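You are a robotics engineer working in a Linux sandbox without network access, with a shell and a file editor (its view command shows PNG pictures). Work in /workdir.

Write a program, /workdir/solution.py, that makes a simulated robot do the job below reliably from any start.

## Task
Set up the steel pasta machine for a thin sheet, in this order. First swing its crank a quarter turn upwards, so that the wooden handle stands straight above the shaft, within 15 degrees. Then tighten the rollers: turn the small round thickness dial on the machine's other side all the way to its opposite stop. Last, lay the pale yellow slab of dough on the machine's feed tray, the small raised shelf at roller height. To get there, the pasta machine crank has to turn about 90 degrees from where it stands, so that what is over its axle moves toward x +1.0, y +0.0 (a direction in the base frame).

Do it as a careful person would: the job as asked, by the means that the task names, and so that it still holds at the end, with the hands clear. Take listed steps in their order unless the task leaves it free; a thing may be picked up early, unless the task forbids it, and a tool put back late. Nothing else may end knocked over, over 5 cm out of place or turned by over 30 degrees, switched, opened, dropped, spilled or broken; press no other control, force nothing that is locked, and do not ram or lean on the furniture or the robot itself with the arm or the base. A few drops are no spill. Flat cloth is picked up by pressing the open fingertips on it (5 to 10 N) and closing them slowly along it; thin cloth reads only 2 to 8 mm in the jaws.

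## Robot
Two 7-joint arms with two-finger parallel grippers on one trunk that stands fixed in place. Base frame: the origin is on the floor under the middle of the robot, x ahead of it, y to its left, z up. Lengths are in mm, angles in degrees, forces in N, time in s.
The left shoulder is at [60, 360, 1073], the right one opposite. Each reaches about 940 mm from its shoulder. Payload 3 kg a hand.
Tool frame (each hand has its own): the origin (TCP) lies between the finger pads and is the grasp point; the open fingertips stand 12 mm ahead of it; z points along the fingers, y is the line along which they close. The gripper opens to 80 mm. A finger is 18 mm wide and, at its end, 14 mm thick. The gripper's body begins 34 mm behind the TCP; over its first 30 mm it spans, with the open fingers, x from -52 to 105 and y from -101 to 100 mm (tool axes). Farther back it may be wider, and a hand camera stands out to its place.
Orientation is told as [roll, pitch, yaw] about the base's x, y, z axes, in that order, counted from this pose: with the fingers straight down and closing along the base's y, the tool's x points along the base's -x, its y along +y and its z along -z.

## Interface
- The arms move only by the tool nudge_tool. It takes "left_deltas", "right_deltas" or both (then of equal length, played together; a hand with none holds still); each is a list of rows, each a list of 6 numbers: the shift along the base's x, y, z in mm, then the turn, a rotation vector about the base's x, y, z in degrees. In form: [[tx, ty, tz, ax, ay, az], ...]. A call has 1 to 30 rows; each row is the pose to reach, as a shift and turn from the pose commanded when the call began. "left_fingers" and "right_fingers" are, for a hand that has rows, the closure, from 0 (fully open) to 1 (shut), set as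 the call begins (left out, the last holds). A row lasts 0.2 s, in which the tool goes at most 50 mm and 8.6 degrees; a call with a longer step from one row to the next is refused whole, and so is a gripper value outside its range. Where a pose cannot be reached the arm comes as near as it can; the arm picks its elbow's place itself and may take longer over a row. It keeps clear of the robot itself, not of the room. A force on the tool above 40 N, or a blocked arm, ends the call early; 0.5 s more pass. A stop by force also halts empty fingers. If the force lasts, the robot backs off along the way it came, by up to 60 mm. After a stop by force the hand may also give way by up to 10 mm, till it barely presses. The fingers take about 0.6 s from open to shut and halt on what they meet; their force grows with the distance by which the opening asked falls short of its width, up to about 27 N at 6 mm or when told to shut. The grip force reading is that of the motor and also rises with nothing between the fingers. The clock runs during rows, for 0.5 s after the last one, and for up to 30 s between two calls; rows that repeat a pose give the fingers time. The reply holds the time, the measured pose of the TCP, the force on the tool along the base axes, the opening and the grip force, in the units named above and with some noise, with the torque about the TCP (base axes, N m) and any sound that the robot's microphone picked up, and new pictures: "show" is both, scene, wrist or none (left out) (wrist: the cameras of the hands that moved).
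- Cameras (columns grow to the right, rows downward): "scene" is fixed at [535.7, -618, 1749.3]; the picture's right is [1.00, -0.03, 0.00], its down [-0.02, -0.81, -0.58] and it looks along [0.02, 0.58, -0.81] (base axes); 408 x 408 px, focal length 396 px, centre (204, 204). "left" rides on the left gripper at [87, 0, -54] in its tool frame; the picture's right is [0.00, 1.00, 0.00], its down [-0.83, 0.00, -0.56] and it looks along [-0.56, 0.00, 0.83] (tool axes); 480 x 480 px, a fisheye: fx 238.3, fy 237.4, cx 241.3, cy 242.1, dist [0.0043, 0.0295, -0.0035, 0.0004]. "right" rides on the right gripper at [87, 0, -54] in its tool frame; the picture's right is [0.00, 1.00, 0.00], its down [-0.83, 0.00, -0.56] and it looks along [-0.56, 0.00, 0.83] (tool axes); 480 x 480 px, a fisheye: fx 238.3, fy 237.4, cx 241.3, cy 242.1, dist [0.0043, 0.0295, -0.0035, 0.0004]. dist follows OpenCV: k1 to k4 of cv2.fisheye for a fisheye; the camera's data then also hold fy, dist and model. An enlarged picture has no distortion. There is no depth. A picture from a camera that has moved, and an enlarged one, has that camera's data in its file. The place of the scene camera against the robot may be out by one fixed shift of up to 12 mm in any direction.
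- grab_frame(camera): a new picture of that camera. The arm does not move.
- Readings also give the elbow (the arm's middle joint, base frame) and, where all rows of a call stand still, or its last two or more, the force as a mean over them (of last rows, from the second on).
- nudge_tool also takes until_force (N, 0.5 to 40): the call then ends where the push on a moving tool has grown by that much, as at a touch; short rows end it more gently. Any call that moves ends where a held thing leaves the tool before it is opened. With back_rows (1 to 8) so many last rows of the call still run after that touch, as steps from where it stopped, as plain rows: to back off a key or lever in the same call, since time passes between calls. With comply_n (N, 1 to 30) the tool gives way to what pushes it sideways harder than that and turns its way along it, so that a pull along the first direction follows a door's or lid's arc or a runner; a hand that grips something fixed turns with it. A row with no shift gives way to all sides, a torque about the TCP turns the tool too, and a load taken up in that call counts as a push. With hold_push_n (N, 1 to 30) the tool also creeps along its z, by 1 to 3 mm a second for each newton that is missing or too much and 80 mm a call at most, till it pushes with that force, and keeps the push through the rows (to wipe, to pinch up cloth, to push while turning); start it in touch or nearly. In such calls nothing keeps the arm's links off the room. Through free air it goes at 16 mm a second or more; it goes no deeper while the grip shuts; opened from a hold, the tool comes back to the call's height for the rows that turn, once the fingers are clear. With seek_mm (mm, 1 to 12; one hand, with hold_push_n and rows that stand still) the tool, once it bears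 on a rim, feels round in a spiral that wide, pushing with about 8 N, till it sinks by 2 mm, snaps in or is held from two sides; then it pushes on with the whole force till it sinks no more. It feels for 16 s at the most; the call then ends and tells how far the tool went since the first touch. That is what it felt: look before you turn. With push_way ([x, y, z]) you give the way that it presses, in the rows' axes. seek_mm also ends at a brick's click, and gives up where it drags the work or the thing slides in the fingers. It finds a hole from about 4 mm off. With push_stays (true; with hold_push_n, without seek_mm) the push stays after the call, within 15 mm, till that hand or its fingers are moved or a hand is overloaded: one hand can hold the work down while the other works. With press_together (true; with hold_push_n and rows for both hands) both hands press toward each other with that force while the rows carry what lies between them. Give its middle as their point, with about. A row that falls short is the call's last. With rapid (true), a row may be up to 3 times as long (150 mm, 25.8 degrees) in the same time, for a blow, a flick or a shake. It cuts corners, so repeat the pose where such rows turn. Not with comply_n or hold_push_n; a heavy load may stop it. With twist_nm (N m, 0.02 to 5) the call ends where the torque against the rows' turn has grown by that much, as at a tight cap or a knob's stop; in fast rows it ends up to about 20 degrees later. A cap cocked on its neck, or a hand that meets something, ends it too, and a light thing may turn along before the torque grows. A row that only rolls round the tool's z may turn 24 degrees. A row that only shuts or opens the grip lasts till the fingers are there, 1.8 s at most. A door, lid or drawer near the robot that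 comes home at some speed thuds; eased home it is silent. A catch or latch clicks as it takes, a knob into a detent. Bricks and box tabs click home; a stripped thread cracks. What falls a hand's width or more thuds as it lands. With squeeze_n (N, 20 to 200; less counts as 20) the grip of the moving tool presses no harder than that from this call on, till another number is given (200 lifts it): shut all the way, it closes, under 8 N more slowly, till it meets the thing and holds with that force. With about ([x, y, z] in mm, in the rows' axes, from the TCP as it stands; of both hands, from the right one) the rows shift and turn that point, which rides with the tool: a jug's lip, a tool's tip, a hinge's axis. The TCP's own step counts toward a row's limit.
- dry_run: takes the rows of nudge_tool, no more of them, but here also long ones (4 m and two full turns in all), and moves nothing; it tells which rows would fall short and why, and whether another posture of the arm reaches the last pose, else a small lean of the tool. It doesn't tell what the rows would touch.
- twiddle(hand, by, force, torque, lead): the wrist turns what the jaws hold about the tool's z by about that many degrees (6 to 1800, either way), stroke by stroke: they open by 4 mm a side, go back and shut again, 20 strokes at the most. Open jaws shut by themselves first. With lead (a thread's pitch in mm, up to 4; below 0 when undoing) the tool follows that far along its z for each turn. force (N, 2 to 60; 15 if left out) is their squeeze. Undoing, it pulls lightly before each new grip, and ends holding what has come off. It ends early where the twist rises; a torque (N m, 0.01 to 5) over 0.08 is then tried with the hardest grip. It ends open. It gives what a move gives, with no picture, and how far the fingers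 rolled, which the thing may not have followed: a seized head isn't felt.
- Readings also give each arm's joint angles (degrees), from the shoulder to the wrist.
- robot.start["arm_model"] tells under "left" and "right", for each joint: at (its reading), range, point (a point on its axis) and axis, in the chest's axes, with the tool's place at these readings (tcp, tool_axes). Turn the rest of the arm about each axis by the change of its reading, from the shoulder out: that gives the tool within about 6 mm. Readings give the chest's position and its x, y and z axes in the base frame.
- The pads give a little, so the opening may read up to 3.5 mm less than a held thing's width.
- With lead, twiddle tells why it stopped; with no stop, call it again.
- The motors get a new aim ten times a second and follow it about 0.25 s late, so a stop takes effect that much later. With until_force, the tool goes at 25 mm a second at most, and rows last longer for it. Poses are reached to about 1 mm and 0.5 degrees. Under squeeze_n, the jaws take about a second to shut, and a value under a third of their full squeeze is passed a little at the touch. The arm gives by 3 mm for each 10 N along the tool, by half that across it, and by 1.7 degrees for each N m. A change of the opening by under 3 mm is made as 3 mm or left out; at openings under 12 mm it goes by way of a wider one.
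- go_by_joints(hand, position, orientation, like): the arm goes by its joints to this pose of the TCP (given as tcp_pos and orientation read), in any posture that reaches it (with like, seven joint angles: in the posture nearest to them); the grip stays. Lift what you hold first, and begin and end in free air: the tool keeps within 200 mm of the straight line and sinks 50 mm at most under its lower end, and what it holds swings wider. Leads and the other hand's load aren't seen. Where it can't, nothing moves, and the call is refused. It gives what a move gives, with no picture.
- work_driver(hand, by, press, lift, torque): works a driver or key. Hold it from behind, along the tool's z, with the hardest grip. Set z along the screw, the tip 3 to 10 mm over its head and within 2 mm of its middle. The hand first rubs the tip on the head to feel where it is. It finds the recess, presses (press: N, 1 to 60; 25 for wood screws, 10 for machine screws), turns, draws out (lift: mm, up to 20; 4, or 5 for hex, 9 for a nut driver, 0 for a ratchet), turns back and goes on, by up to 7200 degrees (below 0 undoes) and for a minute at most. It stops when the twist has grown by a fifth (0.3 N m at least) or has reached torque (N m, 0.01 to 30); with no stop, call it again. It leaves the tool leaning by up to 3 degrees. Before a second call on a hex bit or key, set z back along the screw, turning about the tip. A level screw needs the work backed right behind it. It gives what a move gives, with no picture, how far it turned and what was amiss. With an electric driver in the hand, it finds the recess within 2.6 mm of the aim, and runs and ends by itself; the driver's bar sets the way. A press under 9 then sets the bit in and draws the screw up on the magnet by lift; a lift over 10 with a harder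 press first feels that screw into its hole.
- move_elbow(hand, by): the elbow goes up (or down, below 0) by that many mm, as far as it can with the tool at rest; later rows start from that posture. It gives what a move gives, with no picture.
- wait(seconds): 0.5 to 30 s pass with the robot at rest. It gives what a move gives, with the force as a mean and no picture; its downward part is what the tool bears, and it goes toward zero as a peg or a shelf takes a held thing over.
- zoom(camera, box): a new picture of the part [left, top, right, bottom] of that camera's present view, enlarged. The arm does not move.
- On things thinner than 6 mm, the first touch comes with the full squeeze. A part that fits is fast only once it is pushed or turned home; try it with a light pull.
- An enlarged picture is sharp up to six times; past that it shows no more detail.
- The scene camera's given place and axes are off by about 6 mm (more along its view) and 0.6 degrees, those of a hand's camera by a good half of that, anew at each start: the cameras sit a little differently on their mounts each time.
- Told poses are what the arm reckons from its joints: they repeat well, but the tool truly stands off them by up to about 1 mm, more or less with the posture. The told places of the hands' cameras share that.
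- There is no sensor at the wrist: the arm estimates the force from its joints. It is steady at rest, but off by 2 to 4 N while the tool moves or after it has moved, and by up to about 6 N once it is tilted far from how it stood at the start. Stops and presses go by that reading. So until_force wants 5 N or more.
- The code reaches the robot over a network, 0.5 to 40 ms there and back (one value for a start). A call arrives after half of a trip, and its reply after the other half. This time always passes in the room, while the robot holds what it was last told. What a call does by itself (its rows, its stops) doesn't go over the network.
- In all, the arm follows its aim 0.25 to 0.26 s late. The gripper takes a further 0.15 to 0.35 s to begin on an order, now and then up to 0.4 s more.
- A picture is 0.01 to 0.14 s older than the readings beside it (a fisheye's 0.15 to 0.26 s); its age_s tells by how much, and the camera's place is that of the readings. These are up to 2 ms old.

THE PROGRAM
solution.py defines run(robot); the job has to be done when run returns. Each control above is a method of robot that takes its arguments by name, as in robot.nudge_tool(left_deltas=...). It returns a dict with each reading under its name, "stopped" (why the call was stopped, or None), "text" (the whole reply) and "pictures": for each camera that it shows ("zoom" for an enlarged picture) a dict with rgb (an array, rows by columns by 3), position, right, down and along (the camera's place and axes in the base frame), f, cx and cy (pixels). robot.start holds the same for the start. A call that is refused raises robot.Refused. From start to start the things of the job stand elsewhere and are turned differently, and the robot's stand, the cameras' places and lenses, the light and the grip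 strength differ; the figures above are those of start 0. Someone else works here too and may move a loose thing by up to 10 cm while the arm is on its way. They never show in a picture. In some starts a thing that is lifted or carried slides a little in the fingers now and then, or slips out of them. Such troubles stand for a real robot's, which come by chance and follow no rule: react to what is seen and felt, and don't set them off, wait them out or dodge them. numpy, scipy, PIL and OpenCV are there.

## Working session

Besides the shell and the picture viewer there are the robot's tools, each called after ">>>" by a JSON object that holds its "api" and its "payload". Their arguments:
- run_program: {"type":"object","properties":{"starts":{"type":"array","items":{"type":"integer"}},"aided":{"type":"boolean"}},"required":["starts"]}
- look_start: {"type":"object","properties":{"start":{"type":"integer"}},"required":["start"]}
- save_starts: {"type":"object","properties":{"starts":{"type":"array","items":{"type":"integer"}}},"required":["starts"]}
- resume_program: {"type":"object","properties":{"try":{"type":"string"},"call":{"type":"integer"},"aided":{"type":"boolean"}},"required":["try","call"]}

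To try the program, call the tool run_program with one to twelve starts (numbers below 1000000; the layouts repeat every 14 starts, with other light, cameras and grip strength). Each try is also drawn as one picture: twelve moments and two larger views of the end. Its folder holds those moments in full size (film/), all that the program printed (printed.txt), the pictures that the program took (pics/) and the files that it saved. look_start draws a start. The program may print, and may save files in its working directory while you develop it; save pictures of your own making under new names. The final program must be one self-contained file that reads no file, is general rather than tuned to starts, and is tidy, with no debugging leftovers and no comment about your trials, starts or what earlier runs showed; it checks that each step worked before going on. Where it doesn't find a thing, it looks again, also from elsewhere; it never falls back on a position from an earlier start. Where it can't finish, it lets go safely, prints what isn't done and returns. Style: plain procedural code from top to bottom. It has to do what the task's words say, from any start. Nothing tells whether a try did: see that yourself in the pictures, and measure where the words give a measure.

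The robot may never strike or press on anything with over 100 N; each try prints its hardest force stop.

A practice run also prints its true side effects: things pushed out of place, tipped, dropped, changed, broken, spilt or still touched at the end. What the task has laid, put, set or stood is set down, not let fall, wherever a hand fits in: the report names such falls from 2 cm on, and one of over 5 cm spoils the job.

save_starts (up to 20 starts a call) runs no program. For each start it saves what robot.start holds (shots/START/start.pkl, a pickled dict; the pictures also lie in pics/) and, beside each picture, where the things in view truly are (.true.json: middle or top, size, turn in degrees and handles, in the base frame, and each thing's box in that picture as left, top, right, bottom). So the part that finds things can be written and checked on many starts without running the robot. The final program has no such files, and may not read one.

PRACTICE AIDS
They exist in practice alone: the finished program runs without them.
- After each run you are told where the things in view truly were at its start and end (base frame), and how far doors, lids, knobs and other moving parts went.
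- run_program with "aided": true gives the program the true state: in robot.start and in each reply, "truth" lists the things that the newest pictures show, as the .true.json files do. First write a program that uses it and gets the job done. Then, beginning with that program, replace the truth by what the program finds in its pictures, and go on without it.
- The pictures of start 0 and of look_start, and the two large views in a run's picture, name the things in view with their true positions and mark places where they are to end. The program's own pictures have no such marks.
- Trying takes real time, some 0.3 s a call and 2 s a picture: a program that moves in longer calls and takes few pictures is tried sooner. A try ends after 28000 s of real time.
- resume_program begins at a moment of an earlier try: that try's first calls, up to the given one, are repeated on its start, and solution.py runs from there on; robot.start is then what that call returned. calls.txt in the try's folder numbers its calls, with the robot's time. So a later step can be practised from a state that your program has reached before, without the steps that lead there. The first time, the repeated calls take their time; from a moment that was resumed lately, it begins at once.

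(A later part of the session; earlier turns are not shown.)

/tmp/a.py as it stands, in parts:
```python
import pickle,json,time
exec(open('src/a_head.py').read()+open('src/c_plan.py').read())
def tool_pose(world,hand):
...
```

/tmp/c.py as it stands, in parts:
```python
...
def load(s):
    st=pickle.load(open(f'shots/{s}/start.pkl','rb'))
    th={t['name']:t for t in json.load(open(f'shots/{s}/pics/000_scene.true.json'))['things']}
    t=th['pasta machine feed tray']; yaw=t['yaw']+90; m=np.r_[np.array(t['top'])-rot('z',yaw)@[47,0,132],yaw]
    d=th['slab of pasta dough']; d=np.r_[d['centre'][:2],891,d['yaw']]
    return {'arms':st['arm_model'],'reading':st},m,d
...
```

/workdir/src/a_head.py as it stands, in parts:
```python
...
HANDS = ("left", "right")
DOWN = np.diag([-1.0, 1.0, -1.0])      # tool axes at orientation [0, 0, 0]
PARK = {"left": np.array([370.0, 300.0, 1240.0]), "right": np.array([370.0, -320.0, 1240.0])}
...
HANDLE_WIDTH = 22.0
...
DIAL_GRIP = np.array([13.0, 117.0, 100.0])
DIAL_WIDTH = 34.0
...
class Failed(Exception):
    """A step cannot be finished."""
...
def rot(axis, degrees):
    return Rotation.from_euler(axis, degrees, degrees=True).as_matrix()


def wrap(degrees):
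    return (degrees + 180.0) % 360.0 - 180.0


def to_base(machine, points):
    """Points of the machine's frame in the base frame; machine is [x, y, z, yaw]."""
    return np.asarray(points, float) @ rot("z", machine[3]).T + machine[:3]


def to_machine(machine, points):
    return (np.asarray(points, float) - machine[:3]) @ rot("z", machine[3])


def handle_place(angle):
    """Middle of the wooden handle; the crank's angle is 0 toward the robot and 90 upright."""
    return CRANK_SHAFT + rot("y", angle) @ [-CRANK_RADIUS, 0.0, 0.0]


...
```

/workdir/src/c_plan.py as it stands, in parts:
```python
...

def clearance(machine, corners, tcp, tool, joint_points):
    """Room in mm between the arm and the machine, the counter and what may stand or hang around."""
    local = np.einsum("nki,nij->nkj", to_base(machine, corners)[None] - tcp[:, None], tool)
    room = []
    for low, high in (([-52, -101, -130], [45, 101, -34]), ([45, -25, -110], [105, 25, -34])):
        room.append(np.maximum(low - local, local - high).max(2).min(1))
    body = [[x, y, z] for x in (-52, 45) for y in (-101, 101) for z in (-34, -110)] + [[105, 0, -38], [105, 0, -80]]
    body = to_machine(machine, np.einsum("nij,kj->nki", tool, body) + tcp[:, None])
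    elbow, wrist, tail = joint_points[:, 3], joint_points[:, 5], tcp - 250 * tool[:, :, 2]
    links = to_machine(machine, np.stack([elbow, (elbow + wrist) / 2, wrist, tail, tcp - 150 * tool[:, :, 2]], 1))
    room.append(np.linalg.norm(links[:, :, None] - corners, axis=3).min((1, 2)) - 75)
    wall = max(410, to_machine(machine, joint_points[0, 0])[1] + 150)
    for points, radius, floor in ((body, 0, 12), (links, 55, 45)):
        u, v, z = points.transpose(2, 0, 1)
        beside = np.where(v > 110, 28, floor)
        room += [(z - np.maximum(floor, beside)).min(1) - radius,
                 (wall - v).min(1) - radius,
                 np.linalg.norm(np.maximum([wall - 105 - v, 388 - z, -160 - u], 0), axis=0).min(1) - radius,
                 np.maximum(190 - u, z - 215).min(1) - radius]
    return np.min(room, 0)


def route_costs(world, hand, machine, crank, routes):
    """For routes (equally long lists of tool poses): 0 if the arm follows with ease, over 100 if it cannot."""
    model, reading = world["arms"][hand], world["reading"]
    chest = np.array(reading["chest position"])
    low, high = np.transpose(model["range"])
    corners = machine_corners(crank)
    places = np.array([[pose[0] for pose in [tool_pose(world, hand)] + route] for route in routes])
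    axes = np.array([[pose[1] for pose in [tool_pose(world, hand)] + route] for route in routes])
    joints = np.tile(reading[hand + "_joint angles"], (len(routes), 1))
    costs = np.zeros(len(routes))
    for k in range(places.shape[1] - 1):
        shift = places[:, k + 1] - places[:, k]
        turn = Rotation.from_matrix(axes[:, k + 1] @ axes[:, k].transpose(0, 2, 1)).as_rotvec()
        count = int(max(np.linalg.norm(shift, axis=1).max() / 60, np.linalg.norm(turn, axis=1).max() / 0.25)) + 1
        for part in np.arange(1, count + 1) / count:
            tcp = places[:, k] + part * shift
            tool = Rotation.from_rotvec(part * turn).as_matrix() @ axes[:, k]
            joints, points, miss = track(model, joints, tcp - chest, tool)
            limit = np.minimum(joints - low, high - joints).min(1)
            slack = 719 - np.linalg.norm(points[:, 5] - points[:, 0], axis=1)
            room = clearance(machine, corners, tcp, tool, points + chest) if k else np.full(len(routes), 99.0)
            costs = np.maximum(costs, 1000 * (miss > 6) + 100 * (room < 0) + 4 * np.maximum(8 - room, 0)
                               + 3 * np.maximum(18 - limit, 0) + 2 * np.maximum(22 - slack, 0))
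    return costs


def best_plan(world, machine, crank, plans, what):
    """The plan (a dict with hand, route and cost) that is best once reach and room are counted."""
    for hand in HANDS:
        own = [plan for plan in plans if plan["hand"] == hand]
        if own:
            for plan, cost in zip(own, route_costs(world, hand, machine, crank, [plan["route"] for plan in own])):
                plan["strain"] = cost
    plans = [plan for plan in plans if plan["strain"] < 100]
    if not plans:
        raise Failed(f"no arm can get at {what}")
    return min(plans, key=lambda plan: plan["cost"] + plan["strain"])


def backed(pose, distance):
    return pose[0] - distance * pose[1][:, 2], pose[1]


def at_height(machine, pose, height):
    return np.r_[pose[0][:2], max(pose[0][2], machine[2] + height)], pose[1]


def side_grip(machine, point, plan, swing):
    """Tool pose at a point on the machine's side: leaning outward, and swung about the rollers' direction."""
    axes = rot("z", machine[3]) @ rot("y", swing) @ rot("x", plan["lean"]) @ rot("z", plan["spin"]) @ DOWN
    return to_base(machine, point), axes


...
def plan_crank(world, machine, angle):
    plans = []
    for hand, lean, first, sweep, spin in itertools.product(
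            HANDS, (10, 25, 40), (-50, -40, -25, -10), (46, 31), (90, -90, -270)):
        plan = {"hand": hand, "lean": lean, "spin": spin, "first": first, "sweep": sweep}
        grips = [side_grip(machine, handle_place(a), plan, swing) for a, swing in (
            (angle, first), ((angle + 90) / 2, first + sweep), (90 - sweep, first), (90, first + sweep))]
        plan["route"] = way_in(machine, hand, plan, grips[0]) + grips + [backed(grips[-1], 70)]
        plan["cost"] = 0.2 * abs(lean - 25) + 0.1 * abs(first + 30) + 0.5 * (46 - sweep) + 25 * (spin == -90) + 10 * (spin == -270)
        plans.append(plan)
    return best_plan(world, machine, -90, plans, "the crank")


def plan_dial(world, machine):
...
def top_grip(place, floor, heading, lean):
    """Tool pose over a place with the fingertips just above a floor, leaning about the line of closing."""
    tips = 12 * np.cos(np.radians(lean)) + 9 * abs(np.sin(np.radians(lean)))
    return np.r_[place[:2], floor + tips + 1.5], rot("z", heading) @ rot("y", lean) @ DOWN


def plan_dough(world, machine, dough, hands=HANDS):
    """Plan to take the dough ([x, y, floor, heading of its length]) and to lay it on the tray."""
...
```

```bash
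cd /workdir && grep -E "^(grip|lift|carry|low|touch)" runs/005_start3/printed.txt | cut -c1-260; python - <<'E'
import pickle
log=pickle.load(open('runs/004_start0/log.pkl','rb'))
for t,r in log:
    if t in('grip','arc','turn'): print(t,r['right_gripper_width'],r['right_grip_force'],r['left_gripper_width'],r['left_grip_force'],r['left_wrist_torque'],r['left_ft_force'],r['stopped'],[ (x['name'][-5:],x.get('now')) for x in r.get('truth',[]) if 'now' in x])
print(log[3][1]['text'])
E
```

```text
touch 12.4 [-116.7 -409.8   25.4] [0.0, -15.2, 0.0] F [-1.8, -1.0, 1.9] T [0.26, 0.09, 0.07] w 80.0 0.0 stopped in row 17 (right hand): the force on the tool changed by as much as was asked; the commanded pose now lies on the row's line, as far along as the to
grip 16.0 [-116.6 -409.8   27. ] [-0.2, -15.0, 0.1] F [0.3, -0.5, 0.6] T [0.21, 0.34, 0.02] w 64.8 0.0 None {'dough': (0, [578.0, -270.0, 899.0])} []
grip 17.3 [-116.6 -409.8   27. ] [-0.2, -15.0, 0.1] F [0.4, -0.5, 0.6] T [0.21, 0.35, 0.01] w 62.0 0.0 None {'dough': (0, [578.0, -270.0, 899.0])} []
grip 18.6 [-116.6 -409.8   27. ] [-0.2, -15.0, 0.1] F [0.3, -0.4, 0.7] T [0.21, 0.34, 0.01] w 59.2 1.1 None {'dough': (0, [578.0, -269.0, 899.0])} []
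grip 20.4 [-116.6 -409.8   27.1] [-0.2, -15.0, 0.1] F [0.4, -0.6, 0.8] T [0.19, 0.35, 0.01] w 56.4 0.5 None {'dough': (0, [578.0, -269.0, 899.0])} []
grip 21.5 [-116.6 -409.8   27.1] [-0.2, -15.0, 0.1] F [0.3, -0.5, 0.7] T [0.22, 0.34, 0.01] w 53.6 1.5 stopped in row 3 (right hand): the held thing left the tool; the commanded pose is now the measured one {'dough': (0, [578.0, -269.0, 899.0])} []
lift 22.8 [-116.5 -410.1  127.1] [-0.2, -15.0, 0.1] F [-0.5, 0.4, -0.6] T [0.06, 0.11, -0.28] w 53.6 1.2 None {'dough': (0, [578.0, -270.0, 999.0])} []
lift 24.2 [-116.5 -409.9  221.9] [0.3, -14.8, 0.0] F [-1.9, 1.7, -0.3] T [-0.18, 0.03, -0.21] w 53.6 1.7 None {'dough': (0, [578.0, -269.0, 1094.0])} []
carry 25.5 [ -75.7 -306.7  220.9] [-0.2, -15.0, 0.1] F [-1.3, -0.9, -0.2] T [0.19, 0.21, -0.21] w 53.6 1.6 None {'dough': (0, [619.0, -166.0, 1093.0])} []
carry 26.9 [ -34.2 -205.6  221. ] [0.0, -15.2, -0.1] F [-1.4, -0.7, -1.5] T [-0.1, 0.08, -0.33] w 53.6 1.9 None {'dough': (0, [660.0, -65.0, 1093.0])} []
carry 28.2 [   7.1 -102.2  220.7] [0.0, -15.0, -0.1] F [-1.0, 0.3, 0.6] T [-0.04, 0.23, -0.3] w 53.6 1.9 None {'dough': (0, [702.0, 38.0, 1093.0])} []
carry 29.5 [ 34.9 -31.3 220.5] [0.1, -15.0, -0.1] F [-0.8, 0.3, -0.2] T [-0.03, 0.12, -0.39] w 53.6 1.8 None {'dough': (0, [729.0, 109.0, 1093.0])} ['right hand out of reach, approached as far as the arm can: row 3 (row 3: the arm is stretched; short by 6.0 mm
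low 30.2 [ 36.1 -27.9 209.3] [0.1, -15.1, -0.1] F [-0.8, 0.8, -1.3] T [-0.03, 0.29, -0.17] w 53.6 1.6 None {'dough': (0, [730.0, 113.0, 1082.0])} ['right hand out of reach, approached as far as the arm can: row 1 (row 1: the arm is stretched; short by 13.0 mm 
grip 21.8 16.1 79.9 0.0 [0.08, 0.2, -0.11] [0.6, -0.5, 0.5] None [('crank', 89.8), (' dial', 180.0), ('rawer', 0.0)]
arc 22.1 16.9 79.9 0.2 [-0.03, 0.21, -0.17] [0.1, 0.0, 0.2] None [('crank', 115.8), (' dial', 180.0), ('rawer', 0.0)]
arc 22.1 16.9 79.9 0.2 [0.03, 0.26, -0.19] [0.3, -0.3, -0.2] None [('crank', 144.4), (' dial', 180.0), ('rawer', 0.0)]
arc 22.1 16.4 79.9 0.1 [0.01, 0.25, -0.12] [0.5, -0.3, -0.3] None [('crank', 173.3), (' dial', 180.0), ('utton', -0.0), ('rawer', 0.0)]
grip 47.8 0.1 79.9 0.0 [-0.01, 0.17, -0.1] [-0.3, 0.2, 0.0] None [('crank', 173.3), (' dial', 180.0), ('utton', -0.0), ('rawer', 0.0)]
grip 47.8 0.1 33.6 26.9 [0.07, 0.06, -0.2] [4.2, 4.2, -1.7] None [('crank', 173.3), (' dial', 180.0), ('crank', 0.0), ('r lid', -0.0), ('asket', 0.0)]
turn 47.8 0.0 33.6 27.6 [0.26, 0.05, 0.04] [0.8, 5.6, -0.6] None [('crank', 173.3), (' dial', 150.6), ('crank', 0.0), ('r lid', -0.0), ('asket', 0.0)]
turn 47.8 0.1 33.6 27.2 [0.32, -0.03, 0.13] [-5.6, 4.4, 0.3] None [('crank', 173.3), (' dial', 120.8), ('crank', 0.0), ('r lid', -0.0), ('asket', 0.0)]
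grip 47.8 0.0 52.6 0.1 [0.19, 0.05, -0.03] [0.6, 0.9, -0.1] None [('crank', 173.3), (' dial', 120.9), ('crank', 0.0), ('r lid', -0.0), ('asket', 0.0)]
grip 47.8 0.0 33.6 27.4 [-0.13, -0.11, -0.02] [3.0, 6.3, 0.0] None [('crank', 173.3), (' dial', 121.2), ('crank', 0.0), ('r lid', -0.0), ('asket', 0.0)]
turn 47.8 0.1 33.6 27.1 [0.22, 0.07, 0.1] [0.6, 5.5, 1.4] None [('crank', 173.3), (' dial', 91.4), ('crank', 0.0), ('r lid', -0.0), ('asket', 0.0)]
turn 47.8 0.0 33.6 26.4 [0.34, 0.03, 0.04] [-0.3, 7.9, 1.8] None [('crank', 173.3), (' dial', 62.0), ('crank', 0.0), ('r lid', -0.0), ('asket', 0.0)]
grip 47.8 0.1 51.6 0.0 [0.27, 0.02, 0.01] [1.5, 1.3, 0.3] None [('crank', 173.3), (' dial', 62.0), ('crank', 0.0), ('r lid', -0.0), ('asket', 0.0)]
grip 47.8 0.0 33.6 26.9 [-0.04, 0.01, 0.18] [-1.6, 6.8, -1.3] None [('crank', 173.3), (' dial', 61.8), ('crank', 0.0), ('r lid', -0.0), ('asket', 0.0)]
turn 47.8 0.1 33.6 27.4 [0.12, 0.02, 0.15] [1.6, 6.6, 0.0] None [('crank', 173.3), (' dial', 31.9), ('crank', 0.0), ('r lid', -0.0), ('asket', 0.0)]
turn 47.8 0.1 33.6 27.3 [0.3, -0.02, -0.06] [2.9, 6.1, 0.3] None [('crank', 173.3), (' dial', 2.0), ('crank', 0.0), ('r lid', -0.0), ('asket', 0.0)]
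grip 47.8 0.2 51.6 0.2 [0.23, -0.09, -0.05] [0.8, 0.7, 0.3] None [('crank', 173.3), (' dial', 1.9), ('crank', 0.0), ('r lid', -0.0), ('asket', 0.0)]
grip 47.8 0.1 33.6 26.8 [-0.09, -0.08, 0.16] [1.4, 6.7, -1.5] None [('crank', 173.3), (' dial', 1.6), ('crank', 0.0), ('r lid', -0.0), ('asket', 0.0)]
turn 47.8 0.1 33.6 26.6 [0.16, -0.26, -0.17] [1.4, 5.6, 3.4] None [('crank', 173.3), (' dial', -0.0), ('crank', 0.0), ('r lid', -0.0), ('asket', 0.0)]
turn 47.8 0.1 33.4 26.8 [0.11, -0.26, -0.2] [5.2, 5.6, 3.0] None [('crank', 173.3), (' dial', -0.0), ('crank', 0.0), ('r lid', -0.0), ('asket', 0.0)]
grip 47.8 0.1 52.3 0.1 [0.1, 0.08, -0.09] [1.2, 1.0, -0.8] None [('crank', 173.2), (' dial', 0.0), ('crank', 0.0), ('r lid', -0.0), ('asket', 0.0)]
grip 65.8 0.1 52.3 0.1 [0.03, 0.11, 0.04] [0.0, -0.2, 0.1] None [('crank', 173.2), (' dial', -0.0)]
grip 61.9 0.1 52.3 0.1 [0.05, 0.12, 0.05] [0.0, -0.2, 0.1] None [('crank', 173.2), (' dial', -0.0)]
grip 58.8 0.1 52.3 0.0 [0.05, 0.12, 0.05] [0.0, -0.2, 0.1] None [('crank', 173.2), (' dial', -0.0)]
grip 55.7 0.0 52.3 0.1 [0.04, 0.13, 0.04] [0.1, -0.2, 0.1] None [('crank', 173.2), (' dial', -0.0)]
grip 52.8 0.0 52.3 0.0 [0.05, 0.12, 0.04] [0.0, -0.2, 0.1] None [('crank', 173.2), (' dial', -0.0)]
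grip 79.7 0.1 52.3 0.1 [0.13, 0.19, -0.03] [0.2, -0.4, -0.5] None [('crank', 173.5), (' dial', -0.0), ('crank', 0.0), ('r lid', -0.0)]
t: 10.4
left_tcp_pos: [473.7, 105.5, 1230.8]
left_orientation: [0.0, 0.0, 0.0]
left_ft_force: [0.1, 0.0, 0.2]
left_wrist_torque: [-0.03, 0.21, -0.17]
left_gripper_width: 79.9
left_grip_force: 0.2
left_joint angles: [17.6, -13.8, 12.2, 110.0, 2.9, 83.5, 29.1]
left_elbow: [57.9, 341.9, 1399.0]
right_tcp_pos: [676.6, -170.9, 1011.1]
right_orientation: [-39.7, 0.1, 90.4]
right_ft_force: [-3.7, -3.0, -4.3]
right_wrist_torque: [-0.03, 0.39, 0.19]
right_gripper_width: 22.1
right_grip_force: 16.9
right_joint angles: [3.5, 11.8, 10.0, 123.7, -61.0, 11.2, -20.8]
right_elbow: [203.1, -336.8, 1366.2]
right joints allow a turn about the tool's z of: [240.0, -190.0]
chest position: [-0.2, 0.0, 1073.0]
chest axes: [[1.0, 0.0, 0.0], [0.0, 1.0, 0.0001], [0.0, -0.0001, 1.0]]
```

```bash
cd /workdir && python - <<'E'
s=open('src/c_plan.py').read()
old=s[s.index("def clearance("):s.index("def route_costs(")]
new='''def clearance(machine, corners, tcp, tool, joint_points):
    """Room in mm between the arm and the machine or counter, and to where walls and tall things may be."""
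    local = np.einsum("nki,nij->nkj", to_base(machine, corners)[None] - tcp[:, None], tool)
    room, leeway = [], []
    for low, high in (([-52, -101, -130], [45, 101, -34]), ([45, -25, -110], [105, 25, -34])):
        room.append(np.maximum(low - local, local - high).max(2).min(1))
    body = [[x, y, z] for x in (-52, 45) for y in (-101, 101) for z in (-34, -110)] + [[105, 0, -38], [105, 0, -80]]
    body = to_machine(machine, np.einsum("nij,kj->nki", tool, body) + tcp[:, None])
    elbow, wrist, tail = joint_points[:, 3], joint_points[:, 5], tcp - 250 * tool[:, :, 2]
    links = to_machine(machine, np.stack([elbow, (elbow + wrist) / 2, wrist, tail, tcp - 150 * tool[:, :, 2]], 1))
    room.append(np.linalg.norm(links[:, :, None] - corners, axis=3).min((1, 2)) - 75)
    for points, radius, floor in ((body, 0, 12), (links, 55, 45)):
        u, v, z = points.transpose(2, 0, 1)
        room.append((z - np.maximum(floor, np.where(v > 110, 28, 0))).min(1) - radius)
        leeway += [(410 - v).min(1) - radius,
                   np.linalg.norm(np.maximum([305 - v, 388 - z, -160 - u], 0), axis=0).min(1) - radius,
                   np.maximum(190 - u, z - 215).min(1) - radius]
    return np.min(room, 0), np.min(leeway, 0)


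'''
s=s.replace(old,new)
s=s.replace('''            room = clearance(machine, corners, tcp, tool, points + chest) if k else np.full(len(routes), 99.0)
            costs = np.maximum(costs, 1000 * (miss > 6) + 100 * (room < 0) + 4 * np.maximum(8 - room, 0)
                               + 3 * np.maximum(18 - limit, 0) + 2 * np.maximum(22 - slack, 0))
''','''            room, leeway = clearance(machine, corners, tcp, tool, points + chest) if k else (99, 99)
            costs = np.maximum(costs, 1000 * ((miss > 6) | (room < 0)) + 4 * np.maximum(8 - room, 0)
                               + 2 * np.maximum(10 - leeway, 0) + 3 * np.maximum(18 - limit, 0)
                               + 2 * np.maximum(22 - slack, 0))
''')
s=s.replace('over 100 if it cannot','1000 or more if it cannot').replace('plan["strain"] < 100]','plan["strain"] < 300]')
open('src/c_plan.py','w').write(s)
E
python /tmp/a.py | tail -14
```

```text
0 right 40 90 -25 46 4 0 | left -38 -90 -25 47 9 123 | right -18 0 60 9 3 1.8
1 left 25 -90 -40 46 26 0 | left -44 -90 -35 62 0 4 | left 0 0 -75 2 0 1.9
2 left 10 -90 -50 46 30 0 | left -44 -90 -35 62 0 10 | left 20 -180 -105 10 4 1.8
3 right 40 90 -25 46 4 0 | left -44 -90 -35 62 0 4 | left 30 -180 -105 12 7 1.9
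4 right 25 90 -25 46 0 0 | left -44 -90 -35 62 0 4 | right -18 0 75 5 0 1.8
5 right 25 90 -10 46 2 7 | right -38 270 -35 27 31 60 | right 10 -45 30 4 0 1.9
6 right 40 90 -40 46 4 0 | left -38 -90 -15 27 19 50 | right 30 180 210 35 24 1.8
7 left 25 -90 -25 46 26 0 | left -44 -90 -15 27 18 42 | left 0 45 -30 2 0 1.9
8 left 25 -90 -40 46 26 0 | left -44 -90 -35 62 0 4 | left 0 0 -75 2 0 1.7
9 left 25 -90 -50 31 34 1 | left -44 -90 -35 37 14 14 | left 30 -180 -120 17 8 1.9
10 left 25 -90 -50 46 27 0 | left -44 -90 -35 62 0 4 | left 0 0 -75 2 0 1.9
11 right 25 90 -25 46 0 0 | left -44 -90 -35 62 0 4 | right -18 0 75 5 4 1.9
12 right 40 90 -25 46 4 0 | left -44 -90 -35 62 0 4 | left 30 -180 -105 12 4 1.8
13 right 40 90 -25 46 4 0 | left -44 -90 -35 62 0 4 | left 30 -180 -105 12 4 1.9
```

```bash
cd /workdir && python - <<'E'
s=open('src/c_plan.py').read()
s=s.replace('''    for points, radius, floor in ((body''','''    wall = max(410, to_machine(machine, joint_points[0, 0])[1] + 150)
    for points, radius, floor in ((body''').replace("(410 - v).min(1)","(wall - v).min(1)").replace("[305 - v,","[wall - 105 - v,")
open('src/c_plan.py','w').write(s)
E
python /tmp/a.py | tail -14
cat > src/b_move.py <<'E'


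# ---------------------------------------------------------------- moving

def tool_pose(world, hand):
    reading = world["reading"]
    turn = Rotation.from_euler("xyz", reading[hand + "_orientation"], degrees=True).as_matrix()
    return np.array(reading[hand + "_tcp_pos"]), turn @ DOWN


def difference(start, end):
    """Shift and rotation vector (degrees) from one pose to another."""
    return end[0] - start[0], Rotation.from_matrix(end[1] @ start[1].T).as_rotvec(degrees=True)


def nudge(world, hand, rows, **options):
    """Play rows, hold the last one a moment, and return why the call was stopped, if it was."""
    rows = np.vstack([rows, rows[-1]]).tolist()
    world["reading"] = world["robot"].nudge_tool(**{hand + "_deltas": rows}, **options)
    return world["reading"]["stopped"]


def move(world, hand, *targets, step=35, **options):
    """Go to each pose in a straight line, by at most step mm a row."""
    for target in targets:
        for _ in range(4):
            shift, turn = difference(tool_pose(world, hand), target)
            count = int(max(np.linalg.norm(shift) / step, np.linalg.norm(turn) / 6)) + 1
            stopped = nudge(world, hand, np.outer(np.arange(1, count + 1)[:28] / count, np.r_[shift, turn]), **options)
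            if stopped:
                raise Failed(stopped)
            shift, turn = difference(tool_pose(world, hand), target)
            if np.linalg.norm(shift) < 3 and np.linalg.norm(turn) < 2:
                break
        else:
            raise Failed(f"the {hand} hand does not get to its pose")


def set_opening(world, hand, opening, **options):
    """Open or close the fingers of a hand at rest; returns the width that they reach."""
    nudge(world, hand, np.zeros((5, 6)), **{hand + "_fingers": 1 - opening / 80}, **options)
    return world["reading"][hand + "_gripper_width"]


def park(world, hand):
    place, axes = tool_pose(world, hand)
    move(world, hand, (np.r_[place[:2], max(place[2], PARK[hand][2])], axes), (PARK[hand], DOWN))


def withdraw(world):
    """Let go, draw the working hand back along its fingers, and take it out the way it came."""
    hand, way_out = world.pop("way_out", (None, []))
    if hand:
        set_opening(world, hand, max(REGRIP_OPENING, world["reading"][hand + "_gripper_width"]))
        move(world, hand, *way_out)
        set_opening(world, hand, 80)
E
cat > src/e_steps.py <<'E'


# ---------------------------------------------------------------- the three steps

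def come_in(world, plan):
    """Bring the planned hand to where it is ready to grip, looking at the machine on the way."""
    hand, way = plan["hand"], plan["route"][:5]
    for k, pose in enumerate(way):
        world["way_out"] = hand, way[max(k - 1, 0)::-1]
        move(world, hand, pose)
        if k in (1, 2, 3):
            follow_machine(world, look(world, hand))
    set_opening(world, hand, REGRIP_OPENING)


def turn_part(world, plan, place, angle, stroke, width, squeeze):
    """Grip a turning part (place gives its grip point for an angle), turn with it by stroke, and let go."""
    hand, way_out = world["way_out"]
    first = plan["first"] + max(-stroke, 0)
    arc = [side_grip(world["machine"], place(angle + part), plan, first + part)
           for part in np.linspace(0, stroke, int(abs(stroke) / 3) + 2)]
    move(world, hand, backed(arc[0], 70))
    try:
        move(world, hand, arc[0], step=10, until_force=15)
        if abs(set_opening(world, hand, 0, squeeze_n=squeeze) - width) > 5:
            raise Failed("the fingers did not close on the part")
        nudge(world, hand, [np.concatenate(difference(arc[0], pose)) for pose in arc[1:]])
        LOG(world, "turned")
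    finally:
        set_opening(world, hand, REGRIP_OPENING)
        move(world, hand, backed(tool_pose(world, hand), 70), step=15)


def raise_crank(world):
    plan = plan_crank(world, world["machine"], world["crank"])
    LOG(world, plan)
    come_in(world, plan)
    for _ in range(8):
        angle = measure_crank(world, plan["hand"])
        if abs(90 - angle) < 4:
            return
        turn_part(world, plan, handle_place, angle, np.clip(90 - angle, -plan["sweep"], plan["sweep"]), HANDLE_WIDTH, 20)
    raise Failed("the handle does not come upright")


def tighten_dial(world):
    plan = plan_dial(world, world["machine"])
    LOG(world, plan)
    come_in(world, plan)
    angle = measure_dial(world, plan["hand"])
    for _ in range(14):
        stroke = np.clip(195 - angle, 15, plan["sweep"])
        turn_part(world, plan, lambda _: DIAL_GRIP, angle, stroke, DIAL_WIDTH, 200)
        before, angle = angle, measure_dial(world, plan["hand"])
        if angle > 172 and angle - before < stroke - 8:
            return
    raise Failed("the dial does not come to its stop")


def pick_dough(world, plan, dough):
    """Follow the dough down until it lies still between the fingers, then grip it softly."""
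    hand, heading = plan["hand"], plan["heading"]
    move(world, hand, *plan["route"][:3])
    heights = [110, 40, 0]
    for _ in range(12):
        before, dough = dough, measure_dough(world, hand, dough)
        heading += wrap(2 * (dough[3] - heading)) / 2
        place, axes = top_grip(dough, dough[2], heading, plan["lean"])
        if np.linalg.norm(dough[:2] - before[:2]) > 5 and len(heights) < 2:
            heights = [40, 0]
            move(world, hand, at_height(dough, tool_pose(world, hand), 55), step=15)
            world["robot"].wait(seconds=1)
        if not heights:
            break
        height = heights.pop(0)
        move(world, hand, (place + [0, 0, height], axes), **({"step": 15} if height else {"step": 5, "until_force": 12}))
    else:
        raise Failed("the dough does not lie still")
    for opening in (62, 51):
        set_opening(world, hand, opening, squeeze_n=20)
    LOG(world, "gripped")


def lay_dough(world):
    machine = world["machine"]
    dough = find_dough(world)
    plan = plan_dough(world, machine, dough)
    LOG(world, plan)
    hand = plan["hand"]
    world["way_out"] = hand, plan["route"][2::-1]
    pick_dough(world, plan, dough)
    move(world, hand, at_height(machine, tool_pose(world, hand), 215), step=20)
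    look(world, hand)
    move(world, hand, *plan["route"][5:7], step=25)
    look(world, hand)
    move(world, hand, plan["route"][7], step=5)
    look(world, hand)
    set_opening(world, hand, 80)
    move(world, hand, plan["route"][8], step=15)
    look(world, hand)
    move(world, hand, at_height(machine, plan["route"][8], 250))
    look(world, hand)
    world["way_out"] = hand, [((PARK[hand] + plan["route"][8][0]) / 2 + [0, 0, 30], rot("z", plan["end"] / 2) @ DOWN), (PARK[hand], DOWN)]


def run(robot):
    world = {"robot": robot, "arms": robot.start["arm_model"], "reading": robot.start}
    steps = [("find the machine", find_machine), ("swing the crank upright", raise_crank),
             ("turn the dial to its stop", tighten_dial), ("lay the dough on the tray", lay_dough)]
    while steps:
        for _ in range(3):
            try:
                steps[0][1](world)
                break
            except (Failed, robot.Refused) as trouble:
                print(f"Could not {steps[0][0]}: {trouble}")
            finally:
                withdraw(world)
        else:
            print("Not done:", "; ".join(name for name, _ in steps))
            break
        steps.pop(0)
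    SAVE(world)
E
cat > src/d_stub.py <<'E'

import pickle
LOGS=[]
def LOG(world, what):
    r=world["reading"]
    if isinstance(what,dict): what=' '.join(str(v if isinstance(v,str) else round(v)) for k,v in what.items() if k!='route'); print(what)
    LOGS.append((what,{k:v for k,v in r.items() if k not in('pictures','arm_model')}))
def SAVE(world):
    for c in ('scene','left','right'): look(world,c)
    pickle.dump(LOGS,open('log.pkl','wb'))
def take_truth(world,r):
    T=world.setdefault('T',{})
    T.update({t['name']:t for t in r.get('truth',[])})
    t=T['pasta machine feed tray']; yaw=t['yaw']+90
    world['machine']=np.r_[np.array(t['top'])-rot('z',yaw)@[47,0,132],yaw]
    world['crank']=T['pasta machine crank']['now']-90
def look(world,camera):
    r=world['robot'].grab_frame(camera=camera)
    take_truth(world,r)
    p=r['pictures'][camera]
    LOGS.append(('pic',{'camera':camera,'pic':{k:v for k,v in p.items() if k!='rgb'},'T':dict(world['T']),'seen':[t['name'] for t in r.get('truth',[])],'reading':{k:v for k,v in world['reading'].items() if k not in('pictures','arm_model','truth')}}))
    return p
def follow_machine(world,p): pass
def find_machine(world):
    take_truth(world,world['reading'])
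    for h in HANDS: park(world,h)
    for c in ('scene','left','right'): look(world,c)
def measure_crank(world,hand):
    look(world,hand); print('crank',world['crank'],np.round(world['machine'],1)); return world['crank']
def measure_dial(world,hand):
    look(world,hand); a=180-world['T']['pasta machine thickness dial']['now']; print('dial',a,np.round(world['machine'],1)); return a
def dough_of(world):
    d=world['T']['slab of pasta dough']; return np.r_[d['centre'][:2],d['foot_top_z'][0],d['yaw']]
def find_dough(world):
    for c in ('scene','left','right'): look(world,c)
    return dough_of(world)
def measure_dough(world,hand,dough):
    look(world,hand); return dough_of(world)
E
sed -i 's/^DOUGH_SIZE = .*/&\nREGRIP_OPENING = 52.0/' src/a_head.py
cat src/a_head.py src/b_move.py src/c_plan.py src/d_stub.py src/e_steps.py > solution.py && python -c "import solution"
```

```text
0 right 40 90 -25 46 4 0 | left -44 -90 -35 62 0 4 | right -18 0 60 9 3 1.7
1 left 25 -90 -40 46 26 0 | left -44 -90 -35 62 0 4 | left 0 0 -75 2 0 1.8
2 left 10 -90 -50 46 30 0 | left -44 -90 -35 62 0 10 | left 20 -180 -105 10 4 1.7
3 right 40 90 -25 46 4 0 | left -44 -90 -35 62 0 4 | left 30 -180 -105 12 7 1.9
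4 right 25 90 -25 46 0 0 | left -44 -90 -35 62 0 4 | right -18 0 75 5 0 1.9
5 right 25 90 -10 46 2 7 | right -38 270 -35 27 31 60 | right 10 -45 30 4 0 2.0
6 right 40 90 -40 46 4 0 | left -50 -90 -25 37 15 0 | right 30 180 210 35 24 1.8
7 left 25 -90 -25 46 26 0 | left -44 -90 -15 27 18 42 | left 0 45 -30 2 0 2.0
8 left 25 -90 -40 46 26 0 | left -44 -90 -35 62 0 4 | left 0 0 -75 2 0 1.8
9 left 25 -90 -50 31 34 1 | left -44 -90 -35 37 14 14 | left 30 -180 -120 17 8 1.8
10 left 25 -90 -50 46 27 0 | left -44 -90 -35 62 0 4 | left 0 0 -75 2 0 1.6
11 right 25 90 -25 46 0 0 | left -44 -90 -35 62 0 4 | right -18 0 75 5 4 1.7
12 right 40 90 -25 46 4 0 | left -44 -90 -35 62 0 4 | left 30 -180 -105 12 4 1.6
13 right 40 90 -25 46 4 0 | left -44 -90 -35 62 0 4 | left 30 -180 -105 12 4 1.6
```

>>> {"api": "run_program", "payload": {"starts": [0,7,5], "aided": true}}

```text
start 0: the program ran to its end; ended at 200 s after 115 calls; force stops 0; side effects: none; picture: runs/006_start0/film.png
truly, at the start (base frame, mm): pasta machine crank middle [717.0, -64.0, 980.0], turned to 90.0 degrees (shut 0.0, open 360.0); pasta machine thickness dial middle [762.0, -6.0, 980.0], turned to 180.0 degrees (shut 0.0, open 180.0); slab of pasta dough middle [685.0, -400.0, 899.0], turned 180.0 degrees; pasta machine feed tray top [797.0, -20.0, 1012.0], turned -90.0 degrees; pasta machine middle [692.0, -20.0, 952.0], turned -90.0 degrees
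truly, at the end (base frame, mm): pasta machine crank middle [737.0, -63.0, 1000.0], turned to 178.7 degrees (shut 0.0, open 360.0); pasta machine thickness dial middle [764.0, -5.0, 980.0], turned to -0.0 degrees (shut 0.0, open 180.0); slab of pasta dough middle [799.0, -20.0, 1020.0], turned -120.0 degrees; pasta machine feed tray top [797.0, -19.0, 1012.0], turned -90.0 degrees; radicchio leaf middle [630.0, 370.0, 892.0], turned -90.0 degrees
truly, parts that move: pasta machine crank turns from 0 (shut) to 360 (open) degrees: 90 at the start, 90 to 178.7 on the way, 178.7 at the end; pasta machine thickness dial turns from 0 (shut) to 180 (open) degrees: 180 at the start, -0 to 180 on the way, -0 at the end; baking chest corks drawer slides from 0 (shut) to 115 (open) mm: 0 at the start, 0 to 0 on the way, 0 at the end; baking chest stock drawer slides from 0 (shut) to 115 (open) mm: 0 at the start, 0 to 0 on the way, 0 at the end; baking chest crown caps drawer slides from 0 (shut) to 115 (open) mm: 0 at the start, 0 to 0 on the way, 0 at the end; bench tool unit top drawer slides from 0 (shut) to 560 (open) mm: 0 at the start, 0 to 0 on the way, 0 at the end; baking chest vanilla drawer slides from 0 (shut) to 115 (open) mm: -0 at the start, -0 to -0 on the way, -0 at the end; salad spinner crank turns from 0 (shut) to 360 (open) degrees: 0 at the start, 0 to 0 on the way, 0 at the end
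right 40 90 -25 46 4 0
crank 0.0 [750. -20. 880.   0.]
crank 44.69999999999999 [750. -20. 880.   0.]
crank 88.69999999999999 [750. -20. 880.   0.]
left -44 -90 -35 62 0 4
dial 0.0 [750. -20. 880.   0.]
dial 62.2 [750. -20. 880.   0.]
dial 124.5 [750. -19. 880.   0.]
dial 180.0 [750. -19. 880.   0.]
dial 180.0 [750. -19. 880.   0.]
right -18 0 60 9 4

start 7: the program ran to its end; ended at 231 s after 136 calls; force stops 0; side effects: none; picture: runs/006_start7/film.png
truly, at the start (base frame, mm): pasta machine crank middle [444.0, 493.0, 980.0], turned to 90.0 degrees (shut 0.0, open 360.0); pasta machine thickness dial middle [435.0, 566.0, 980.0], turned to 180.0 degrees (shut 0.0, open 180.0); slab of pasta dough middle [659.0, 232.0, 899.0], turned -135.0 degrees; pasta machine feed tray top [469.0, 580.0, 1012.0], turned -45.0 degrees; pasta machine middle [396.0, 506.0, 952.0], turned -45.0 degrees
truly, at the end (base frame, mm): pasta machine crank middle [456.0, 506.0, 1000.0], turned to 178.5 degrees (shut 0.0, open 360.0); pasta machine thickness dial middle [435.0, 567.0, 980.0], turned to -0.0 degrees (shut 0.0, open 180.0); slab of pasta dough middle [470.0, 581.0, 1020.0], turned 150.0 degrees; pasta machine feed tray top [468.0, 580.0, 1012.0], turned -45.0 degrees; pasta machine middle [395.0, 505.0, 952.0], turned -45.0 degrees
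truly, parts that move: pasta machine crank turns from 0 (shut) to 360 (open) degrees: 90 at the start, 89.9 to 178.5 on the way, 178.5 at the end; pasta machine thickness dial turns from 0 (shut) to 180 (open) degrees: 180 at the start, -0 to 180 on the way, -0 at the end; bench tool unit top drawer slides from 0 (shut) to 560 (open) mm: 0 at the start, 0 to 0 on the way, 0 at the end; bench tool unit middle drawer slides from 0 (shut) to 560 (open) mm: 0 at the start, 0 to 0 on the way, 0 at the end
left 25 -90 -25 46 26 0
crank 0.0 [435.8 546.8 880.   45. ]
crank 44.80000000000001 [435.8 546.8 880.   45. ]
crank 88.5 [435.8 546.8 880.   45. ]
left -44 -90 -15 27 18 42
dial 0.0 [435.8 546.8 880.   45. ]
dial 26.900000000000006 [435.8 546.8 880.   45. ]
dial 54.0 [435.8 546.8 880.   45. ]
dial 81.1 [435.8 546.8 880.   45. ]
dial 107.9 [435.8 546.8 880.   45. ]
dial 135.0 [434.8 546.8 880.   45. ]
dial 162.0 [434.8 546.8 880.   45. ]
dial 180.0 [434.8 546.8 880.   45. ]
left 0 45 -30 2 0

start 5: the program ran to its end; ended at 221 s after 115 calls; force stops 0; side effects: none; picture: runs/006_start5/film.png
truly, at the start (base frame, mm): pasta machine crank middle [603.0, -410.0, 980.0], turned to 90.0 degrees (shut 0.0, open 360.0); pasta machine thickness dial middle [676.0, -401.0, 980.0], turned to 180.0 degrees (shut 0.0, open 180.0); slab of pasta dough middle [342.0, -625.0, 899.0], turned 135.0 degrees; pasta machine feed tray top [690.0, -436.0, 1012.0], turned -135.0 degrees; plastic board middle [342.0, -625.0, 885.0], turned 135.0 degrees
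truly, at the end (base frame, mm): pasta machine crank middle [616.0, -424.0, 1000.0], turned to 178.7 degrees (shut 0.0, open 360.0); pasta machine thickness dial middle [675.0, -401.0, 981.0], turned to 98.0 degrees (shut 0.0, open 180.0); slab of pasta dough middle [342.0, -625.0, 899.0], turned 135.0 degrees; pasta machine feed tray top [689.0, -435.0, 1012.0], turned -135.0 degrees; balcony door middle [649.0, 521.0, 1107.0], slid to 0.0 (shut 0.0, open 425.0); pasta machine middle [615.0, -362.0, 952.0], turned -135.0 degrees
truly, parts that move: pasta machine crank turns from 0 (shut) to 360 (open) degrees: 90 at the start, 90 to 178.7 on the way, 178.7 at the end; pasta machine thickness dial turns from 0 (shut) to 180 (open) degrees: 180 at the start, 98 to 180 on the way, 98 at the end; balcony door slides from 0 (shut) to 425 (open) mm: 0 at the start, 0 to 0 on the way, 0 at the end; bench tool unit top drawer slides from 0 (shut) to 560 (open) mm: 0 at the start, 0 to 0 on the way, 0 at the end; salad spinner crank turns from 0 (shut) to 360 (open) degrees: 0 at the start, 0 to 0 on the way, 0 at the end; salad spinner lid turns from 0 (shut) to 100 (open) degrees: -0 at the start, -0 to -0 on the way, -0 at the end; salad spinner basket turns from 0 (shut) to 360 (open) degrees: 0 at the start, 0 to 0 on the way, 0 at the end
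right 25 90 -10 46 2 8
crank 0.0 [ 656.8 -402.8  880.   -45. ]
crank 45.30000000000001 [ 656.8 -402.8  880.   -45. ]
crank 88.69999999999999 [ 656.8 -402.8  880.   -45. ]
right -38 270 -35 27 31 62
dial 0.0 [ 656.8 -402.8  880.   -45. ]
Could not turn the dial to its stop: the right hand does not get to its pose
right -38 270 -35 27 31 55
dial 26.80000000000001 [ 655.8 -402.8  880.   -45. ]
Could not turn the dial to its stop: the right hand does not get to its pose
right -38 270 -35 27 31 52
dial 54.5 [ 655.8 -402.8  880.   -45. ]
Could not turn the dial to its stop: the right hand does not get to its pose
Not done: turn the dial to its stop; lay the dough on the tray
```

```bash
cd /workdir && grep -n -i -E "reach|short" runs/006_start5/calls.txt | head -5 | cut -c1-400; sed -n 48,58p runs/006_start5/calls.txt | cut -c1-250
```

```text
48 84.5 s nudge_tool
49 88.0 s nudge_tool
50 90.2 s nudge_tool
51 92.9 s nudge_tool
52 95.0 s nudge_tool
53 96.2 s nudge_tool
54 97.0 s nudge_tool
55 97.9 s nudge_tool
56 98.7 s nudge_tool
57 100.4 s nudge_tool
58 102.2 s nudge_tool
```

View /workdir/runs/006_start5/film.png

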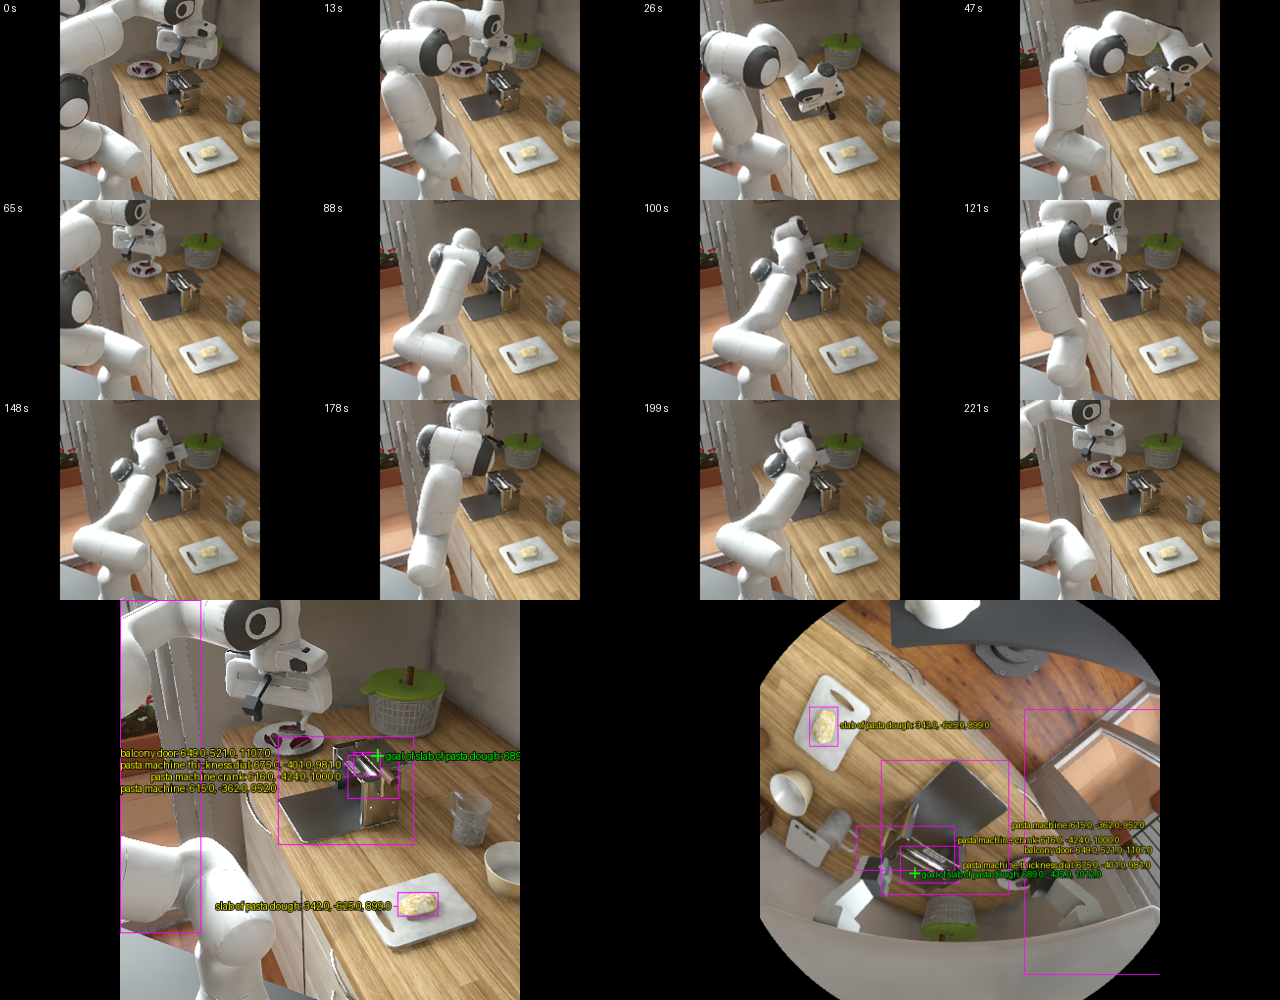

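```bash
cd /workdir && python - <<'E'
s=open('src/c_plan.py').read()
s=s.replace('''        grips = [side_grip(machine, handle_place(a), plan, swing) for a, swing in (
            (angle, first), ((angle + 90) / 2, first + sweep), (90 - sweep, first), (90, first + sweep))]
''','''        grips = [side_grip(machine, handle_place(a), plan, swing) for a, swing in (
            (angle, first), (angle + sweep, first + sweep), (90 - sweep, first), (90, first + sweep), (90, first))]
''')
open('src/c_plan.py','w').write(s)
s=open('src/e_steps.py').read()
s=s.replace('''        LOG(world, "turned")
    finally:
        set_opening(world, hand, REGRIP_OPENING)
        move(world, hand, backed(tool_pose(world, hand), 70), step=15)
''','''        LOG(world, "turned")
    finally:
        set_opening(world, hand, REGRIP_OPENING)
        free = tool_pose(world, hand)[0], arc[0][1]
        move(world, hand, free, backed(free, 70), step=15)
''')
open('src/e_steps.py','w').write(s)
E
python /tmp/a.py | tail -14; cat src/a_head.py src/b_move.py src/c_plan.py src/d_stub.py src/e_steps.py > solution.py
```

```text
0 right 25 90 -25 46 0 0 | left -44 -90 -35 62 0 4 | right -18 0 60 9 3 2.1
1 left 25 -90 -25 46 26 0 | left -44 -90 -35 62 0 4 | left 0 0 -75 2 0 2.1
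2 left 25 -90 -50 46 27 0 | left -44 -90 -35 62 0 10 | left 20 -180 -105 10 4 2.1
3 right 25 90 -25 46 0 0 | left -44 -90 -35 62 0 4 | left 30 -180 -105 12 7 2.1
4 right 25 90 -25 46 0 0 | left -44 -90 -35 62 0 4 | right -18 0 75 5 0 2.1
5 right 25 90 -10 46 2 7 | right -38 270 -35 27 31 60 | right 10 -45 30 4 0 2.4
6 right 25 90 -40 46 1 0 | left -50 -90 -25 37 15 0 | right 30 180 210 35 24 2.1
7 left 25 -90 -25 46 26 0 | left -44 -90 -15 27 18 42 | left 0 45 -30 2 0 2.5
8 left 25 -90 -40 46 26 0 | left -44 -90 -35 62 0 4 | left 0 0 -75 2 0 2.2
9 left 25 -90 -50 31 34 0 | left -44 -90 -35 37 14 14 | left 30 -180 -120 17 8 2.4
10 left 25 -90 -40 46 26 0 | left -44 -90 -35 62 0 4 | left 0 0 -75 2 0 2.1
11 right 25 90 -25 46 0 0 | left -44 -90 -35 62 0 4 | right -18 0 75 5 4 2.2
12 right 25 90 -25 46 0 0 | left -44 -90 -35 62 0 4 | left 30 -180 -105 12 4 1.9
13 right 25 90 -25 46 0 0 | left -44 -90 -35 62 0 4 | left 30 -180 -105 12 4 1.9
```

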